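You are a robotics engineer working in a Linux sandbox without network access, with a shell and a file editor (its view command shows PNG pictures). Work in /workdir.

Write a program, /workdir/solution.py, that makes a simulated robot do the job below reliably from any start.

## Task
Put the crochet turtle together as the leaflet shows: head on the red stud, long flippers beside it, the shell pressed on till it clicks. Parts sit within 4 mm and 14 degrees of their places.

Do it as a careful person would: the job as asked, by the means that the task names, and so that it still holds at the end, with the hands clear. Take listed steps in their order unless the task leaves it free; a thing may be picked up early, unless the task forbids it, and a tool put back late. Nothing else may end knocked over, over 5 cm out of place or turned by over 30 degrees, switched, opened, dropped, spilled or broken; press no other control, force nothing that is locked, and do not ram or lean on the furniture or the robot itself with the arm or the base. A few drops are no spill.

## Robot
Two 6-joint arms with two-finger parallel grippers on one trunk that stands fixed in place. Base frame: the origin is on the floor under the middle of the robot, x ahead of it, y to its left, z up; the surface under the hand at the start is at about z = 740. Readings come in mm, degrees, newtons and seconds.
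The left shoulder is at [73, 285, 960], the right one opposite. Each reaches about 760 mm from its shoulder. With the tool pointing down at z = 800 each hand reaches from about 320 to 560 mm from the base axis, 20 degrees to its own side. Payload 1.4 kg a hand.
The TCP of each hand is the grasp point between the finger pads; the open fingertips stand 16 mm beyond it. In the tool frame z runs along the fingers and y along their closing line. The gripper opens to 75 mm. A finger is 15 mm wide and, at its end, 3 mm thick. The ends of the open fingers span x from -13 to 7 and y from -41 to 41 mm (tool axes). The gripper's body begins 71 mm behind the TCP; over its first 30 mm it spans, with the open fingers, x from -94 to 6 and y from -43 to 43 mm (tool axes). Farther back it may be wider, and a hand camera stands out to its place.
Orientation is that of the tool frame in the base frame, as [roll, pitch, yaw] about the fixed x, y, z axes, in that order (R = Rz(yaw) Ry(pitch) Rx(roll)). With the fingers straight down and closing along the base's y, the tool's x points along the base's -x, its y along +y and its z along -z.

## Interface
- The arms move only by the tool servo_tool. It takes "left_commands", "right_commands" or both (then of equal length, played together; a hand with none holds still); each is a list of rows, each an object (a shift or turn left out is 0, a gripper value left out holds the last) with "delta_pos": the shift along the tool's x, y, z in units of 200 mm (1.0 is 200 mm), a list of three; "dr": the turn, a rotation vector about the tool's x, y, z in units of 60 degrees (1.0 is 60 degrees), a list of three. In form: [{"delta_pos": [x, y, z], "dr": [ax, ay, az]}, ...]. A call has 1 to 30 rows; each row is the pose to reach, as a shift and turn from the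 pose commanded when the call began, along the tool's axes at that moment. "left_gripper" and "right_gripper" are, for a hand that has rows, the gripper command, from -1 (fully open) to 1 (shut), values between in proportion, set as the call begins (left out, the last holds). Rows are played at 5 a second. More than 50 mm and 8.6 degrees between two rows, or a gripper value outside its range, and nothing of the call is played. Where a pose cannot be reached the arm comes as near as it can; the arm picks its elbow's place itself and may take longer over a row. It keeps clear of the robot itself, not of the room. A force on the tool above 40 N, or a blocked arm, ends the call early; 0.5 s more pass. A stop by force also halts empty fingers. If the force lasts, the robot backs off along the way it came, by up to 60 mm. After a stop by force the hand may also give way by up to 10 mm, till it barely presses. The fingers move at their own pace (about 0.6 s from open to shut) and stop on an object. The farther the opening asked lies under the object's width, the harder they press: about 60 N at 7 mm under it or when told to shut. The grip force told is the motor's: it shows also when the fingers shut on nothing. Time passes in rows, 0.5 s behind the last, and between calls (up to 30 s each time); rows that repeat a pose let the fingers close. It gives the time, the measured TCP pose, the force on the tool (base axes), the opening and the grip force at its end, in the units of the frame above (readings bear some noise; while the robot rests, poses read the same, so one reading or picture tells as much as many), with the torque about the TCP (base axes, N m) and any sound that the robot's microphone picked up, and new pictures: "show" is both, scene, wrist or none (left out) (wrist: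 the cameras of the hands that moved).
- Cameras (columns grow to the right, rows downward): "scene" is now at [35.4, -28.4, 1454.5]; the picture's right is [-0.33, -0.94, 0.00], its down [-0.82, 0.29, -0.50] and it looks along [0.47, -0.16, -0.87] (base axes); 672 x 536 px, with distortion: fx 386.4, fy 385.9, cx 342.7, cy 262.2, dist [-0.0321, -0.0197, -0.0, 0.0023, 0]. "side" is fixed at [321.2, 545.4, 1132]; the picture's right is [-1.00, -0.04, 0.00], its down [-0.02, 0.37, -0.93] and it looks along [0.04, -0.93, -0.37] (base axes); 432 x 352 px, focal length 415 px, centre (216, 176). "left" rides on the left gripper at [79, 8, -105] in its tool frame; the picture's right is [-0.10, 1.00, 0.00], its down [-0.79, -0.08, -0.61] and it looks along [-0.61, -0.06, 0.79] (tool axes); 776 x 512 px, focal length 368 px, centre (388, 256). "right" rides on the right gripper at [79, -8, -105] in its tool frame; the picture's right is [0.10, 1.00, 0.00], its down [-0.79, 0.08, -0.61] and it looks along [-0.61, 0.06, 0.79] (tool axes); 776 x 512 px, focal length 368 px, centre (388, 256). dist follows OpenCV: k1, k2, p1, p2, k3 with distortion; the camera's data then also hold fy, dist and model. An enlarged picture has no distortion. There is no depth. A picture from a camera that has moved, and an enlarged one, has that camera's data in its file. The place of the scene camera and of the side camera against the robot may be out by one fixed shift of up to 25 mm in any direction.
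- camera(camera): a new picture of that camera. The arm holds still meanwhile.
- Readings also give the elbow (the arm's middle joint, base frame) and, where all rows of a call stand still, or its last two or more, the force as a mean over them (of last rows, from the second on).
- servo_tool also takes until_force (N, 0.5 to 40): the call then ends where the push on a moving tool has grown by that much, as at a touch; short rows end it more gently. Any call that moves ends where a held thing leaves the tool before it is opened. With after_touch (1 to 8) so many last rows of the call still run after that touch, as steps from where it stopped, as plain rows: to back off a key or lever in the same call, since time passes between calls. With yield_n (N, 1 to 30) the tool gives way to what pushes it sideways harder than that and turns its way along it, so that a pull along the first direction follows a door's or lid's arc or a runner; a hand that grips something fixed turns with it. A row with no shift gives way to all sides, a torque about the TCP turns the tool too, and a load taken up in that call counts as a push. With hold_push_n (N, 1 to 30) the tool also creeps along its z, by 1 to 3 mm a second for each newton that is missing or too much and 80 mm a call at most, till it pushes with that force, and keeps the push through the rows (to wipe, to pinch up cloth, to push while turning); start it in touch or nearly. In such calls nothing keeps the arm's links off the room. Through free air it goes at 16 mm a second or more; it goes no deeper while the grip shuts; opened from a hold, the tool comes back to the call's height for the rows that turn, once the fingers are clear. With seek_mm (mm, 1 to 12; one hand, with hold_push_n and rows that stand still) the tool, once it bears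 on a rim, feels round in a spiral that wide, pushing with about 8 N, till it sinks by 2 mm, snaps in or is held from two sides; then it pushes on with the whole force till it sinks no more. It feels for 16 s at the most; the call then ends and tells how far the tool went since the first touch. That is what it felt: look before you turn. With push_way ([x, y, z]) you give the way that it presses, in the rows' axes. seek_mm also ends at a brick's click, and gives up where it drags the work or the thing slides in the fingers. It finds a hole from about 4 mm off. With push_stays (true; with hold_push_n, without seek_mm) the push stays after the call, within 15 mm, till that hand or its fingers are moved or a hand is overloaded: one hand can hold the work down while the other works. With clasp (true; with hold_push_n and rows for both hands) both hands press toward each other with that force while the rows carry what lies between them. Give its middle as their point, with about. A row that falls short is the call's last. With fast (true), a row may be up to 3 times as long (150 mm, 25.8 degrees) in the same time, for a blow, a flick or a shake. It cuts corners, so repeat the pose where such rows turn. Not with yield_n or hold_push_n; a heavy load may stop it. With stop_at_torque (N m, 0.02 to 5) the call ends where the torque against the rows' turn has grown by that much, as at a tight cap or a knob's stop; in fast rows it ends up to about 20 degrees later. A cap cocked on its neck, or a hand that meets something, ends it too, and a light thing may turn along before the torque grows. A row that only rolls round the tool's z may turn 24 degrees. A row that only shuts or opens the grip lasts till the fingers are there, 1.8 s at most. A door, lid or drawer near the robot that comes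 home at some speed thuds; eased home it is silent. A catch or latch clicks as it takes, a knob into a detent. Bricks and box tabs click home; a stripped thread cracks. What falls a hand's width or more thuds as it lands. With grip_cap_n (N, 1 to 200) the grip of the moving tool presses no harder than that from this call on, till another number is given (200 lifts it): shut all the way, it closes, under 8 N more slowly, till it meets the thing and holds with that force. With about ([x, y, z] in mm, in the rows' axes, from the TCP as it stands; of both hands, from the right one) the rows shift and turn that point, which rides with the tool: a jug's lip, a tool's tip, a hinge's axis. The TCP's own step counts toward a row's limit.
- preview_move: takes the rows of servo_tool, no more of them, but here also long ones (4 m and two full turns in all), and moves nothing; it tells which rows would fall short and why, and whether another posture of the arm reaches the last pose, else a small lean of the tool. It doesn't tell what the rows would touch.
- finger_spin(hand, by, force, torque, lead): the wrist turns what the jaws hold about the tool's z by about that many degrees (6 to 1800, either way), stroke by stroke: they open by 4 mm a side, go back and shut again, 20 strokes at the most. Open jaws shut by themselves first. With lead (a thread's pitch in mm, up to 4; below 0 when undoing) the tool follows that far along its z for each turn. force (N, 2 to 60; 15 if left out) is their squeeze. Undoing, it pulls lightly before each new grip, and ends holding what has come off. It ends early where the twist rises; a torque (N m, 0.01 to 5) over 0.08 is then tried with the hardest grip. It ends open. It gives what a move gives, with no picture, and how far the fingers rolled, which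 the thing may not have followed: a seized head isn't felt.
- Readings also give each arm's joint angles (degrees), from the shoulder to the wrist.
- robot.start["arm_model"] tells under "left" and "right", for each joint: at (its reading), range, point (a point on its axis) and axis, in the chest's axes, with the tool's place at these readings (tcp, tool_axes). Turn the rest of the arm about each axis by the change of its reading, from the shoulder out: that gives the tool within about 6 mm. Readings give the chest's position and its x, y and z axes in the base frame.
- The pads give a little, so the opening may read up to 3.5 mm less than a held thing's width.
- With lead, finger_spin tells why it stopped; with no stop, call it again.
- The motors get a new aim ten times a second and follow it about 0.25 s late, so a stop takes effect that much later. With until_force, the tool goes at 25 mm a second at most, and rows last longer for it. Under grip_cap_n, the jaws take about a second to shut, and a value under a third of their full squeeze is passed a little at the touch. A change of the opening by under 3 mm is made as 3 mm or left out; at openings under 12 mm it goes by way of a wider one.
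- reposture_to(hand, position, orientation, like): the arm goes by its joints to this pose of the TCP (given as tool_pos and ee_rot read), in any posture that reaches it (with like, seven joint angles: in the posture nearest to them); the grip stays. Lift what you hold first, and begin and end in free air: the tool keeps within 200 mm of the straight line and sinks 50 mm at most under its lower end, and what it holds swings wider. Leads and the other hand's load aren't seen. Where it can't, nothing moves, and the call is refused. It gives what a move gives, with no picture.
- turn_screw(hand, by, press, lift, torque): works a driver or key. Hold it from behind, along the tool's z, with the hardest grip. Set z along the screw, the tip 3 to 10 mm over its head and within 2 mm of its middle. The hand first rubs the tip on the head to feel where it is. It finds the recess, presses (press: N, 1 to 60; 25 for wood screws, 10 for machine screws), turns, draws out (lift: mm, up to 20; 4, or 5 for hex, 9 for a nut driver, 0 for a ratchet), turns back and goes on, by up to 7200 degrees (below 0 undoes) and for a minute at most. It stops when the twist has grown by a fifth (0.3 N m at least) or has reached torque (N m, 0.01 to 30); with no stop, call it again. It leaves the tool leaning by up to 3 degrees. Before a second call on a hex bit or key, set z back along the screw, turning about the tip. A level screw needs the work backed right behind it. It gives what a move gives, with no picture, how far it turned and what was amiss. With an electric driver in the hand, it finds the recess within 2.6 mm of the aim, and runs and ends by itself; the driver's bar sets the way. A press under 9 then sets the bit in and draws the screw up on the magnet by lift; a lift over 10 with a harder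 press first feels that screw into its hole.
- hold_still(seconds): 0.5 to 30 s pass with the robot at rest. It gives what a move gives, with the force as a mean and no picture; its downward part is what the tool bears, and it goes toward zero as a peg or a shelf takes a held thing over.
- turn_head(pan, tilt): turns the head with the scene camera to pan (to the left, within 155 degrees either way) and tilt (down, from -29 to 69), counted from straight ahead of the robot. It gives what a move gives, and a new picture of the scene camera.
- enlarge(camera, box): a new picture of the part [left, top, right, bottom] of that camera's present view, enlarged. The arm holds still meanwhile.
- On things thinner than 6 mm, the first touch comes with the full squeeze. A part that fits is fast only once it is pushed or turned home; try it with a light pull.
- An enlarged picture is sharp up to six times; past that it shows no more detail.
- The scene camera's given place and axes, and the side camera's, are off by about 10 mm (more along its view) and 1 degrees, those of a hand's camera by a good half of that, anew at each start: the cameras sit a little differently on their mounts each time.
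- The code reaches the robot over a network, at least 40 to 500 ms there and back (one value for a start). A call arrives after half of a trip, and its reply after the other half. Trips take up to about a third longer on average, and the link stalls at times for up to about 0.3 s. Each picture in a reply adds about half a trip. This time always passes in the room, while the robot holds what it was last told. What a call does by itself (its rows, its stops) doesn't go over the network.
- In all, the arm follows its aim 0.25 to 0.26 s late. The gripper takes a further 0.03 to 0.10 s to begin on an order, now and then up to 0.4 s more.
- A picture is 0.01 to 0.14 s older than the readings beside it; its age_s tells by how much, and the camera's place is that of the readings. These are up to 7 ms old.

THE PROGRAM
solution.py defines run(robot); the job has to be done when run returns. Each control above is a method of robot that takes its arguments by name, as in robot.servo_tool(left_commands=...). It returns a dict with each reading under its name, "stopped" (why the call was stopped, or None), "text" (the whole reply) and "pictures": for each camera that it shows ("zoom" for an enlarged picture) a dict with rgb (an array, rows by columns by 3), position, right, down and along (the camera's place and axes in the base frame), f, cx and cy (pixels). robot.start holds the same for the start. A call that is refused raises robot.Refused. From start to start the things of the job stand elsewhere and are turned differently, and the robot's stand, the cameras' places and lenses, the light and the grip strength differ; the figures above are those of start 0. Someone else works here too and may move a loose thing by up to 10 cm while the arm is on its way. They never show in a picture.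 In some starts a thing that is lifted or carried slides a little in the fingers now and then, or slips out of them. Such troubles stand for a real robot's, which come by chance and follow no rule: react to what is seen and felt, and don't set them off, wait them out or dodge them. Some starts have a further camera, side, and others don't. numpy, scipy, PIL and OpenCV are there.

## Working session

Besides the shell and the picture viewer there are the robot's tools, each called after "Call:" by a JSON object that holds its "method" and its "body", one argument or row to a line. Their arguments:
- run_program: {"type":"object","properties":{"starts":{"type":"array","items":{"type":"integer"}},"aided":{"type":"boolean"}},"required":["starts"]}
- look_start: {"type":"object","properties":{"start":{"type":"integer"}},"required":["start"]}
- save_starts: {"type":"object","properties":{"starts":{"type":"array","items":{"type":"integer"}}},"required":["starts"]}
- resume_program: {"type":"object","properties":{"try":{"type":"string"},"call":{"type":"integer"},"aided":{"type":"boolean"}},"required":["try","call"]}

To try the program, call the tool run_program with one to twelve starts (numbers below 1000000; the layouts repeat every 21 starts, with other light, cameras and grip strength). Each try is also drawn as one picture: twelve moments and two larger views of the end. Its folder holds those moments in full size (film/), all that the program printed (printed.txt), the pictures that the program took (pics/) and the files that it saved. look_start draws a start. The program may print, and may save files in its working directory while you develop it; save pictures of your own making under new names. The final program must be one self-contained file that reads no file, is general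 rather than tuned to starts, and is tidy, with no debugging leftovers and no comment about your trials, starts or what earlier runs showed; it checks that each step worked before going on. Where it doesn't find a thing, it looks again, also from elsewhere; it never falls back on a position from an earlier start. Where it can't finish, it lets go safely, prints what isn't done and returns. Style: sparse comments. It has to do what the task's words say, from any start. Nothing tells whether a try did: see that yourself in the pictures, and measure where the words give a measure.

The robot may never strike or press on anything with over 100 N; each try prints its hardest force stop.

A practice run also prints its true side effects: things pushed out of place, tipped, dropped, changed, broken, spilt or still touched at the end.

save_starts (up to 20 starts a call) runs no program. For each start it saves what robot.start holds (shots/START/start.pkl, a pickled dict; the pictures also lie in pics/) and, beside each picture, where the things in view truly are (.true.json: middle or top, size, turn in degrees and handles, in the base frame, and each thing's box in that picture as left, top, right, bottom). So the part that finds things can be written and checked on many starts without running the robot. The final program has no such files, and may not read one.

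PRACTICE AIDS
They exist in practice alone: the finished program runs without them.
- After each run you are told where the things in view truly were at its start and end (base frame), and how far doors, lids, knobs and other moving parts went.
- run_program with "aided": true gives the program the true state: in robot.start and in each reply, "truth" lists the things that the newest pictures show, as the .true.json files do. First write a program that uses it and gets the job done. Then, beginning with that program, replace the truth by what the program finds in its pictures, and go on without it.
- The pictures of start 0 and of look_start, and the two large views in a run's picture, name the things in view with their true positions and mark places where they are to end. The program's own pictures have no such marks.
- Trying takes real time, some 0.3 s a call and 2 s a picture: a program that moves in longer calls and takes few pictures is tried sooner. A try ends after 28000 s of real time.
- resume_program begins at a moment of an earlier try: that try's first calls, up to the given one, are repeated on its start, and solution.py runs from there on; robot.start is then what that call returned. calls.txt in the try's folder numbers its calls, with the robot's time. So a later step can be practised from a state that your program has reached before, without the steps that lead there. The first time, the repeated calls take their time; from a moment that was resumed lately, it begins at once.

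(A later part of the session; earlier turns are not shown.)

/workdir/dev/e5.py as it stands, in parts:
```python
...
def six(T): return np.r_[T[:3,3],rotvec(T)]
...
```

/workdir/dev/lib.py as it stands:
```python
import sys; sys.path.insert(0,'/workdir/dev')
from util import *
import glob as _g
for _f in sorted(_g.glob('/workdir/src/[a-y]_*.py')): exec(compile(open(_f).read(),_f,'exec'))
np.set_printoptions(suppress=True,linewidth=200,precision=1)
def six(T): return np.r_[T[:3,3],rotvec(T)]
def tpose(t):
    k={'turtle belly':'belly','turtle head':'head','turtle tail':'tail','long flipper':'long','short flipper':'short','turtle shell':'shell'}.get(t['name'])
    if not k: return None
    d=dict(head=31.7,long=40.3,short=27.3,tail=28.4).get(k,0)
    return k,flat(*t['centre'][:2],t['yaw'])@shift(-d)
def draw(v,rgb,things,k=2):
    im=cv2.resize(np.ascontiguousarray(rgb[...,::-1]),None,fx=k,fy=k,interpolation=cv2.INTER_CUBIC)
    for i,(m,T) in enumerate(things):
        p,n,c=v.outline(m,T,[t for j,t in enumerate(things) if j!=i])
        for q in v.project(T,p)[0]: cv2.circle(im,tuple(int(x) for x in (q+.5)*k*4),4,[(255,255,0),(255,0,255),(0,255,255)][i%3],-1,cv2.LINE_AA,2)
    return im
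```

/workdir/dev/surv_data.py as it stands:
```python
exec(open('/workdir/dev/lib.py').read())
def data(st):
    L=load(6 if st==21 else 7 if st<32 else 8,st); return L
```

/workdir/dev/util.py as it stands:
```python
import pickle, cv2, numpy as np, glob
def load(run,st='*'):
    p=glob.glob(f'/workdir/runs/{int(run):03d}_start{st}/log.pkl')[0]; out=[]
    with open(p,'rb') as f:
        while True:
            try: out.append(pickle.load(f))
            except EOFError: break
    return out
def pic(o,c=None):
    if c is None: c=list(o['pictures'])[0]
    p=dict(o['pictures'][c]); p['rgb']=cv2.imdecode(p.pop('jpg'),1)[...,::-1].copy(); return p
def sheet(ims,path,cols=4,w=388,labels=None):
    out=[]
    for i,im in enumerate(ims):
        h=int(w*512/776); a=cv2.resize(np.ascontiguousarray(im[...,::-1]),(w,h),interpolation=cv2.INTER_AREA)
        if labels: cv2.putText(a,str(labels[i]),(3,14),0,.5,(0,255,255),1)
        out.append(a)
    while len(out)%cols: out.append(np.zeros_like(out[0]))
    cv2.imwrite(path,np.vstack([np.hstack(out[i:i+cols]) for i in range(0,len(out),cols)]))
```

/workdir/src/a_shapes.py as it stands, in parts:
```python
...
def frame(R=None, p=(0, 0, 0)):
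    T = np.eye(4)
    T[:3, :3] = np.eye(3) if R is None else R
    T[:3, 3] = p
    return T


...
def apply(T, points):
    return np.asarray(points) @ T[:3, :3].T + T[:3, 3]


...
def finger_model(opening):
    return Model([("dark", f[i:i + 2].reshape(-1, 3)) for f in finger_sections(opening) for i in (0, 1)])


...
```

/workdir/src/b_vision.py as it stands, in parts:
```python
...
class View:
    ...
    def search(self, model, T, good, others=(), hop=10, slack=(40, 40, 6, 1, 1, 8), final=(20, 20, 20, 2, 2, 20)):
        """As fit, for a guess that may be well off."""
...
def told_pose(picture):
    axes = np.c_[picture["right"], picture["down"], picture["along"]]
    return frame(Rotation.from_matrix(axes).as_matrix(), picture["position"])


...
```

Call:
{"method": "run_program", "body": {
  "starts": [33,26],
  "aided": true
}}

```text
start 33: the program ran to its end; ended at 75 s after 48 calls; force stops 1, the hardest at 46 N; side effects: none; picture: runs/010_start33/film.png
truly, at the start (base frame, mm): turtle belly middle [412.0, -49.0, 757.0], turned -71.0 degrees; turtle head middle [249.0, -235.0, 758.0], turned 37.0 degrees; turtle tail middle [463.0, 189.0, 748.0], turned -8.0 degrees; long flipper middle [379.0, 231.0, 749.0], turned -83.0 degrees; short flipper middle [492.0, 95.0, 750.0], turned 142.0 degrees; long flipper middle [351.0, -262.0, 749.0], turned -73.0 degrees; short flipper middle [275.0, 66.0, 750.0], turned 172.0 degrees; turtle shell middle [481.0, -290.0, 770.0], turned 106.0 degrees; leaflet middle [689.0, -80.0, 873.0], turned -90.0 degrees; skein middle [365.0, 565.0, 753.0], turned -60.0 degrees; skein middle [445.0, 565.0, 753.0], turned -20.0 degrees; leaflet middle [689.0, 380.0, 873.0], turned -90.0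 degrees; skein middle [525.0, 565.0, 753.0], turned 20.0 degrees
truly, at the end (base frame, mm): turtle belly middle [413.0, -49.0, 757.0], turned -70.0 degrees; turtle head middle [249.0, -235.0, 758.0], turned 37.0 degrees; turtle tail middle [463.0, 189.0, 748.0], turned -8.0 degrees; long flipper middle [379.0, 231.0, 749.0], turned -83.0 degrees; short flipper middle [492.0, 95.0, 750.0], turned 142.0 degrees; long flipper middle [351.0, -262.0, 749.0], turned -73.0 degrees; short flipper middle [275.0, 66.0, 750.0], turned 172.0 degrees; turtle shell middle [413.0, -49.0, 792.0], turned 126.0 degrees; leaflet middle [689.0, -80.0, 873.0], turned -90.0 degrees
0.7028458118720502 0.7359154929577465 [  82.1   -7.  -102.2]
sight belly 0.77 [-1.8  1.9  3.8  1.2 -1.4  1.2] -> [405.7 -42.5 740.2] offs [-0.   0.5  0.3  0.1 -1.5  0. ]
sight shell 0.72 [-3.5  2.4  0.5 -0.6  0.   2.2] -> [ 477.6 -287.4  740.3] offs [-0.   0.5  0.3  0.  -1.6 -0. ]
sight belly 0.77 [ 0.9  0.9 -0.3  0.2  0.1 -0.1] -> [406.4 -43.2 739.9] offs [-0.   0.5  0.3  0.1 -1.6  0.4]
sight shell 0.73 [-3.7  3.5  0.1 -0.5  0.   1.6] -> [ 477.3 -286.5  740.1] offs [-0.   0.5  0.3  0.1 -1.6  0.1]
sight shell 0.64 [-0.2  2.  -0.6 -0.5 -0.1  0.8] -> [ 476.9 -284.   739.6] offs [-0.   0.4  0.4  0.1 -1.7  0.3]
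True [-0.3  0.2  0.2 -0.  -0.1  0.1]
grip 26.4 53.3 [-0.7  0.1  0.2 -0.1 -0.2  0.1]
in hand 0.64 [-0.4  0.2 -0.   0.   0.3  0.2] 26.4
True
0 [-0.2  0.2 35.6  0.1 -0.5  0.2] [-1.0, -0.6, 1.4] 26.4 None
1 [-0.1  0.1 35.3  0.1 -0.6  0.2] [1.6, 0.7, 4.4] 26.4 None
2 [ 0.   0.4 34.9  0.  -0.6  0.2] [0.5, -0.1, 7.0] 26.4 None
3 [ 0.1  0.  34.4  0.2 -1.1  0.2] [1.5, 0.6, 9.8] 26.4 None
4 [ 0.   0.1 34.   0.3 -1.   0.2] [0.4, 0.0, 13.2] 26.4 None
5 [ 0.1  0.5 33.5  0.2 -1.2  0.2] [0.4, -0.2, 15.3] 26.4 None
6 [ 0.1  0.9 33.   0.3 -1.3  0.2] [0.4, -0.9, 18.6] 26.4 None
7 [-3.1  1.  22.8  0.7 -0.4  0.2] [1.1, 0.1, -0.1] 26.4 stopped in row 5 (right hand): the force on the tool passed its limit at 46 N (the readings are from after the stop); the commanded pose is now the measured one
8 [ 0.4  2.  21.8  0.9 -1.1  0.2] [3.3, 2.9, 3.9] 26.4 None
9 [ 0.3  2.3 21.4  0.9 -1.1  0.2] [3.5, 3.2, 7.7] 26.4 None
10 [ 0.6  2.  21.   0.9 -1.3  0.2] [2.0, 0.6, 9.4] 26.4 None
11 [ 0.8  2.3 20.5  0.9 -1.4  0.2] [2.2, 2.0, 12.3] 26.4 None
12 [ 1.1  1.6 19.8  0.7 -1.4  0.1] [2.6, 2.1, 15.3] 26.4 None
13 [ 1.4  1.5 19.3  0.7 -1.6  0.1] [2.0, 0.6, 18.0] 26.4 None
14 [ 1.2  1.3 19.   0.7 -1.6  0.1] [-0.9, -0.5, 21.0] 26.4 None
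15 [ 1.3  1.7 18.3  0.7 -1.6  0.1] [-4.3, -3.1, 23.7] 26.4 None
[('turtle belly', [413.0, -49.0, 757.0], -70.0, 0), ('turtle shell', [413.0, -49.0, 792.0], 126.0, 0)]
[('turtle belly', [413.0, -49.0, 757.0], -70.0, 0), ('turtle shell', [413.0, -49.0, 792.0], 126.0, 0)]

start 26: the program ran to its end; ended at 73 s after 35 calls; force stops 0; side effects: tt shell is still touched; picture: runs/010_start26/film.png
truly, at the start (base frame, mm): turtle belly middle [447.0, -50.0, 757.0], turned -94.0 degrees; turtle head middle [286.0, -57.0, 758.0], turned 166.0 degrees; turtle tail middle [422.0, 247.0, 748.0], turned -160.0 degrees; long flipper middle [305.0, 255.0, 749.0], turned 84.0 degrees; short flipper middle [401.0, 85.0, 750.0], turned 178.0 degrees; long flipper middle [326.0, -174.0, 749.0], turned 123.0 degrees; short flipper middle [260.0, 110.0, 750.0], turned -98.0 degrees; turtle shell middle [488.0, -240.0, 770.0], turned -108.0 degrees; skein middle [365.0, 565.0, 753.0], turned -60.0 degrees; leaflet middle [689.0, 380.0, 873.0], turned -90.0 degrees; skein middle [445.0, 565.0, 753.0], turned -20.0 degrees; leaflet middle [698.0, -70.0, 873.0], turned -91.0 degrees; skein middle [525.0, 565.0, 753.0], turned 20.0 degrees
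truly, at the end (base frame, mm): turtle belly middle [447.0, -50.0, 757.0], turned -94.0 degrees; turtle head middle [286.0, -57.0, 758.0], turned 166.0 degrees; turtle tail middle [422.0, 247.0, 748.0], turned -160.0 degrees; long flipper middle [305.0, 255.0, 749.0], turned 84.0 degrees; short flipper middle [401.0, 85.0, 750.0], turned 178.0 degrees; long flipper middle [326.0, -174.0, 749.0], turned 123.0 degrees; short flipper middle [260.0, 110.0, 750.0], turned -98.0 degrees; turtle shell middle [445.0, -39.0, 803.0], turned -87.0 degrees; leaflet middle [698.0, -70.0, 873.0], turned -91.0 degrees
0.6459030509001422 0.7157623620111216 [  78.1   -7.4 -100.9]
sight belly 0.79 [ 4.  -3.   3.7 -1.9 -1.1  1. ] -> [456.3 -47.2 740.4] offs [ 0.   0.4 -0.1 -2.4  0.3  0. ]
sight shell 0.73 [ 9.6 -1.1  1.  -0.2  0.  -0.6] -> [ 497.8 -241.   740.5] offs [ 0.   0.5 -0.1 -2.5  0.3  0. ]
sight belly 0.8 [ 0.4  0.6 -0.8  0.   0.1 -0. ] -> [456.7 -47.2 739.8] offs [ 0.   0.4 -0.1 -2.5  0.3  0.6]
sight shell 0.73 [ 9.5 -0.8 -0.2 -0.4  0.  -0.6] -> [ 497.5 -240.8  739.9] offs [ 0.   0.4 -0.1 -2.5  0.3  0.6]
sight shell 0.63 [-0.1 -0.5 -0.7 -0.1  0.  -0.8] -> [ 497.3 -241.2  739.4] offs [ 0.   0.4 -0.1 -2.4  0.3  0.9]
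True [-0.2  0.6 -0.7 -0.  -0.3 -0.3]
grip 26.3 52.6 [ 0.   0.4  0.4 -0.  -0.3 -0.2]
in hand 0.65 [-0.6  0.2 -0.4 -0.1  0.   0.2] 26.3
True
time: 67.1
left_tool_pos: [329.4, 300.3, 1128.5]
left_ee_rot: [-179.8, 49.6, -179.9]
left_ft_force: [-0.3, 0.0, -0.1]
left_mean force: [0.29, -0.14, 0.23]
left_torque: [-0.03, 0.08, 0.0]
left_opening: 74.9
left_finger_force: 0.0
left_joint angles: [-0.2, -28.1, 0.0, 102.2, 56.3, 89.7, -0.1]
left_elbow: [-44.2, 300.0, 1193.0]
right_tool_pos: [450.6, -51.5, 834.1]
right_ee_rot: [178.2, -1.5, -159.1]
right_ft_force: [6.3, 5.9, 11.4]
right_mean force: [-0.62, -0.52, 9.52]
right_torque: [-0.1, 0.04, -0.05]
right_opening: 26.3
right_finger_force: 52.9
right_joint angles: [30.8, 64.6, 0.0, 39.1, 77.4, 87.9, 9.9]
right_elbow: [281.9, -168.0, 1073.0]
right joints allow a turn about the tool's z of: [110.0, -130.0]
the right tool went since the first touch: [1.4, -1.2, 0.2]
chest position: [-0.4, -0.2, 959.8]
chest axes: [[1.0, 0.0, 0.0002], [0.0, 1.0, 0.0], [-0.0002, 0.0, 1.0]]
head pan, tilt: [6.5, 64.5] [ 2.2  1.3 34.9  1.7 -0.3 -0. ] [('turtle belly', [447.0, -50.0, 757.0], -94.0, 0), ('turtle shell', [447.0, -46.0, 805.0], -87.0, 2)]
[('turtle belly', [447.0, -50.0, 757.0], -94.0, 0), ('turtle shell', [447.0, -46.0, 805.0], -87.0, 2)]
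[('turtle belly', [447.0, -50.0, 757.0], -94.0, 0), ('turtle shell', [446.0, -39.0, 804.0], -87.0, 12)]
```

```bash
cd /workdir; export OMP_NUM_THREADS=1 OPENBLAS_NUM_THREADS=1; cat > /tmp/a.py <<'E'
exec(open('dev/lib.py').read())
L=load(10,33)
ks=set()
for n,name,kw,o in L: 
    new=set(o)-ks; ks|=set(o)
    if new: print(n,new)
for n,name,kw,o in L:
    if o.get('stopped'): print(n,o['text']); print(L[n-1][3]['text'])
E
python3 /tmp/a.py; cat runs/010_start33/calls.txt | tail -28
```

```text
0 {'left_torque', 'right_tool_pos', 'left_finger_force', 'right_joint angles', 'right_opening', 'left_ee_rot', 'time', 'left_elbow', 'pictures', 'stopped', 'left_tool_pos', 'chest axes', 'chest position', 'right_ft_force', 'right_torque', 'left_joint angles', 'head pan, tilt', 'truth', 'left_ft_force', 'right_elbow', 'right_ee_rot', 'right_finger_force', 'text', 'arm_model', 'left_opening'}
1 {"left joints allow a turn about the tool's z of"}
2 {"right joints allow a turn about the tool's z of"}
3 {'1.48 times; it has an f, cx and cy of its own'}
4 {'1.49 times; it has an f, cx and cy of its own'}
6 {'1.71 times; it has an f, cx and cy of its own'}
8 {'1.84 times; it has an f, cx and cy of its own'}
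11 {'1.76 times; it has an f, cx and cy of its own'}
15 {'1.68 times; it has an f, cx and cy of its own'}
21 {'right_mean force', 'left_mean force'}
23 {'1.46 times; it has an f, cx and cy of its own'}
35 {'heard', 'stops so far', 'stopped in row 5 (right hand)'}
44 {'taken'}
35 time: 56.9
left_tool_pos: [329.8, 300.3, 1127.6]
left_ee_rot: [-179.8, 49.7, -179.7]
left_ft_force: [-0.2, -0.9, 1.2]
left_mean force: [-0.13, -0.32, -0.21]
left_torque: [-0.02, -0.01, 0.0]
left_opening: 75.2
left_finger_force: 0.2
left_joint angles: [-0.1, -28.2, 0.0, 102.6, 55.9, 90.0, 0.2]
left_elbow: [-44.9, 299.9, 1192.9]
right_tool_pos: [409.5, -46.0, 821.1]
right_ee_rot: [-179.3, 2.1, -159.9]
right_ft_force: [1.1, 0.1, -0.1]
right_mean force: [0.28, -0.07, 19.61]
right_torque: [0.0, 0.06, 0.03]
right_opening: 26.4
right_finger_force: 53.2
right_joint angles: [35.0, 50.4, 0.0, 68.5, 59.3, 91.2, 14.8]
right_elbow: [243.1, -172.1, 1128.1]
right joints allow a turn about the tool's z of: [100.0, -130.0]
chest position: [-0.1, 0.1, 960.1]
chest axes: [[1.0, 0.0, 0.0], [0.0, 1.0, 0.0], [0.0, 0.0, 1.0]]
head pan, tilt: [-4.2, 63.4]
heard: snap
stops so far: 1, the hardest at 46 N
stopped in row 5 (right hand): the force on the tool passed its limit at 46 N (the readings are from after the stop); the commanded pose is now the measured one
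time: 54.9
left_tool_pos: [329.8, 300.3, 1127.6]
left_ee_rot: [-179.8, 49.7, -179.7]
left_ft_force: [0.6, -0.6, -0.5]
left_mean force: [0.36, -0.59, -0.41]
left_torque: [-0.04, 0.01, 0.02]
left_opening: 75.2
left_finger_force: 0.1
left_joint angles: [-0.1, -28.2, 0.0, 102.6, 55.9, 90.0, 0.1]
left_elbow: [-44.9, 299.9, 1192.9]
right_tool_pos: [411.5, -45.1, 831.5]
right_ee_rot: [-179.0, 3.0, -159.9]
right_ft_force: [0.4, -0.9, 18.6]
right_mean force: [1.19, 0.21, 18.24]
right_torque: [-0.06, 0.15, 0.0]
right_opening: 26.4
right_finger_force: 53.5
right_joint angles: [35.1, 49.3, 0.0, 67.8, 60.3, 91.8, 15.0]
right_elbow: [240.0, -172.9, 1132.0]
right joints allow a turn about the tool's z of: [100.0, -140.0]
chest position: [-0.3, 0.1, 960.1]
chest axes: [[1.0, 0.0, 0.0003], [0.0, 1.0, 0.0], [-0.0003, 0.0, 1.0]]
head pan, tilt: [-4.2, 63.4]
21 34.1 s servo_tool
22 35.9 s servo_tool
23 36.0 s enlarge
24 37.6 s servo_tool
25 40.8 s servo_tool
26 42.4 s servo_tool
27 43.6 s servo_tool
28 45.2 s servo_tool
29 46.8 s servo_tool
30 48.5 s servo_tool
31 50.0 s servo_tool
32 51.7 s servo_tool
33 53.3 s servo_tool
34 54.9 s servo_tool
35 56.9 s servo_tool
36 58.5 s servo_tool
37 60.1 s servo_tool
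38 61.7 s servo_tool
39 63.3 s servo_tool
40 64.9 s servo_tool
41 66.5 s servo_tool
42 68.1 s servo_tool
43 69.8 s servo_tool
44 69.9 s camera
45 71.3 s servo_tool
46 73.6 s servo_tool
47 75.0 s servo_tool
48 75.2 s camera
```

```bash
cd /workdir; export OMP_NUM_THREADS=1 OPENBLAS_NUM_THREADS=1; cat > /tmp/a.py <<'E'
exec(open('dev/surv_data.py').read())
import json
L=data(21); p=pic(L[5][3]); im=cv2.resize(p['rgb'][...,::-1],None,fx=1.4,fy=1.4); im=np.clip((im/255.)**.55*255,0,255).astype(np.uint8)
T=told_pose(p); print({k:v for k,v in p.items() if k!='rgb'})
def pr(P,p=p):
    T=told_pose(p);Q=apply(inv(T),np.array(P,float)); K=np.array([[p['f'],0,p['cx']],[0,p.get('fy',p['f']),p['cy']],[0,0,1]])
    return cv2.projectPoints(Q,np.zeros(3),np.zeros(3),K,np.array(p.get('dist',[0]*5),float))[0][:,0]
for z,c in((800,(255,0,0)),(850,(0,255,0)),(893,(0,0,255))):
    for q in pr([(60,y,z) for y in(-300,300)])*1.4: cv2.circle(im,tuple(int(x) for x in q),3,c,-1)
    for q in pr([(165,y,z) for y in range(-500,500,50)])*1.4: cv2.circle(im,tuple(int(x) for x in q),2,c,-1)
s=pickle.load(open('shots/0/start.pkl','rb'))['pictures']['side']; im2=cv2.resize(s['rgb'][...,::-1],None,fx=2.13,fy=2.13)[:750]; im2=np.clip((im2/255.)**.55*255,0,255).astype(np.uint8)
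for z,c in((800,(255,0,0)),(850,(0,255,0)),(893,(0,0,255))):
    for q in pr([(165,y,z) for y in range(-500,200,50)],s)*2.13: cv2.circle(im2,tuple(int(x) for x in q),2,c,-1)
cv2.imwrite('v/s.png',np.hstack([im[:750],im2]))
E
python3 /tmp/a.py
```

```text
{'position': array([  39.2,  -14.9, 1454.7]), 'right': array([-0.2, -1. ,  0. ]), 'down': array([-0.9,  0.1, -0.5]), 'along': array([ 0.5, -0.1, -0.9]), 'f': 387.0, 'cx': 342.7, 'cy': 262.2, 'fy': 386.5, 'dist': array([-0., -0., -0.,  0.,  0.]), 'model': 'radial', 'age_s': 0.023}
```

View /workdir/v/s.png

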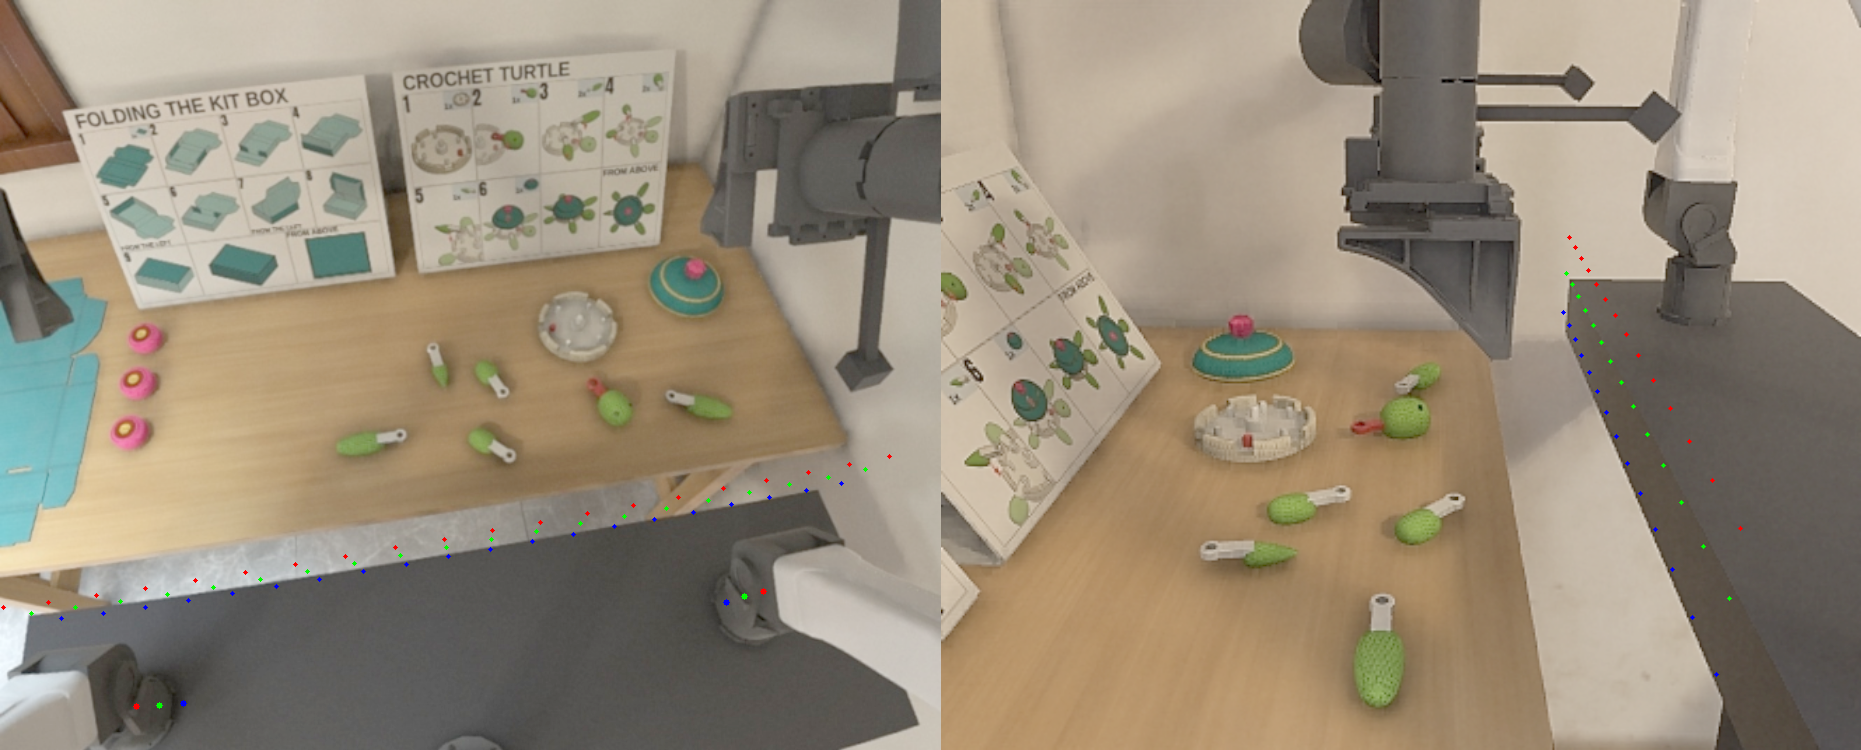

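```bash
cd /workdir; export OMP_NUM_THREADS=1 OPENBLAS_NUM_THREADS=1; cat > dev/fingcal.py <<'E'
exec(open('/workdir/dev/surv_data.py').read())
def rp(o,h): return frame(Rotation.from_euler('xyz',o[h+'_ee_rot'],degrees=True).as_matrix(),o[h+'_tool_pos'])
out=[]
for st in range(22,41):
    L=data(st); line=''
    for h,ns in(('left',(1,8)),('right',(2,9))):
        M=inv(rp(L[0][3],h))@told_pose(L[0][3]['pictures'][h])
        for n in ns:
            p=pic(L[n][3]); v=View(p,M); m=finger_model(L[0][3][h+'_opening'])
            T,sc=v.search(m,np.eye(4),.6,hop=7,slack=(7,7,7,.4,.4,.4),final=(7,7,7,.4,.4,.4))
            line+=' | %.2f %s'%(sc,np.array2string(T[:3,3],formatter={'all':lambda x:'%5.1f'%x}))
            if sc<.5 and len(out)<6: out.append(draw(v,p['rgb'],[(m,T)],1))
    print(st,line)
while len(out)%2: out.append(out[0]*0)
cv2.imwrite('v/s.png',np.vstack([np.hstack(out[i:i+2]) for i in range(0,len(out),2)]))
print(L[8][3]['pictures']['zoom']['right'].tolist(), six(inv(rp(L[5][3],'left'))@told_pose(L[8][3]['pictures']['zoom'])@inv(inv(rp(L[0][3],'left'))@told_pose(L[0][3]['pictures']['left']))))
E
python3 dev/fingcal.py
```

```text
22  | 0.65 [  1.0   4.2  -0.4] | 0.61 [  1.0   4.1  -0.4] | 0.65 [ -7.8   1.6  -5.6] | 0.70 [ -7.8   1.7  -5.7]
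23  | 0.60 [-12.7   3.4   6.9] | 0.69 [-12.7   3.3   7.0] | 0.34 [  8.0  -3.8  -1.2] | 0.38 [  8.0  -3.7  -1.2]
24  | 0.73 [  7.3  -3.4  -7.3] | 0.68 [  7.3  -3.4  -7.3] | 0.65 [ -0.5   3.5  -2.7] | 0.67 [ -0.5   3.5  -2.7]
25  | 0.72 [  8.6   1.5  -7.4] | 0.63 [  8.4   1.4  -7.2] | 0.52 [ -0.3  -1.6   4.4] | 0.66 [ -0.3  -1.7   4.3]
26  | 0.63 [ -7.7  -0.3   6.8] | 0.67 [ -7.5  -0.4   6.5] | 0.58 [  1.6  -0.6  -3.8] | 0.68 [  1.6  -0.7  -3.7]
27  | 0.64 [ -4.3   2.4   1.4] | 0.68 [ -4.2   2.4   1.6] | 0.61 [ -4.0   5.3   3.3] | 0.66 [ -4.0   5.3   3.3]
28  | 0.63 [ -0.6  -5.3   1.3] | 0.64 [ -0.7  -5.3   1.4] | 0.61 [  3.5  -7.6 -10.5] | 0.68 [  3.4  -7.6 -10.5]
29  | 0.64 [  4.6   5.3  -3.2] | 0.62 [  4.6   5.3  -3.1] | 0.47 [  1.3  -1.4   0.5] | 0.69 [  2.9  -2.4  -2.9]
30  | 0.54 [  1.4  -1.8   7.1] | 0.61 [  1.4  -1.9   7.2] | 0.51 [ -8.7  -5.5  11.2] | 0.68 [ -8.7  -5.5  11.3]
31  | 0.28 [ -1.3   6.3  -0.5] | 0.33 [ -0.4   5.8  -0.8] | 0.55 [ -7.3   0.0   5.4] | 0.67 [ -7.2  -0.1   5.2]
32  | 0.58 [ -0.5   0.7  -1.1] | 0.66 [ -0.5   0.7  -1.0] | 0.62 [ -6.6   0.8  -0.7] | 0.70 [ -6.6   0.8  -0.7]
33  | 0.67 [ -1.7  -3.0  -2.5] | 0.68 [ -1.7  -3.0  -2.4] | 0.59 [ -4.1  -0.2  -3.6] | 0.68 [ -4.2  -0.3  -3.5]
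34  | 0.64 [  1.6   2.3  -0.4] | 0.67 [  1.6   2.2  -0.2] | 0.56 [ 10.6  -6.7  -5.2] | 0.65 [ 10.6  -6.7  -5.2]
35  | 0.55 [ -0.9  -4.9   5.6] | 0.64 [ -0.8  -4.9   5.5] | 0.61 [  3.6  -4.4  -1.8] | 0.67 [  3.7  -4.5  -1.9]
36  | 0.57 [ -9.1   2.7  12.0] | 0.67 [ -9.1   2.7  12.2] | 0.58 [ -9.1   5.9   6.3] | 0.68 [ -9.2   6.0   6.6]
37  | 0.61 [ -2.0   3.6  -9.4] | 0.67 [ -2.0   3.5  -9.4] | 0.55 [ -3.2  -3.2   0.2] | 0.67 [ -3.2  -3.3   0.3]
38  | 0.59 [ -3.2  -2.0   6.1] | 0.68 [ -3.2  -2.0   6.2] | 0.67 [  7.7   0.1  -3.7] | 0.66 [  7.7   0.1  -3.7]
39  | 0.53 [ -7.2  -1.9  12.7] | 0.40 [  0.9   2.5   0.1] | 0.35 [  5.8  -5.4   0.9] | 0.35 [  1.9  -0.6   2.4]
40  | 0.58 [  1.3   2.7   7.8] | 0.57 [  1.2   2.6   8.1] | 0.53 [  5.9   2.7   4.3] | 0.67 [  5.8   2.7   4.3]
[0.0622, 0.9954, 0.073] [-0.4  0.1  0.6 -0.1  0.  -0.1]
```

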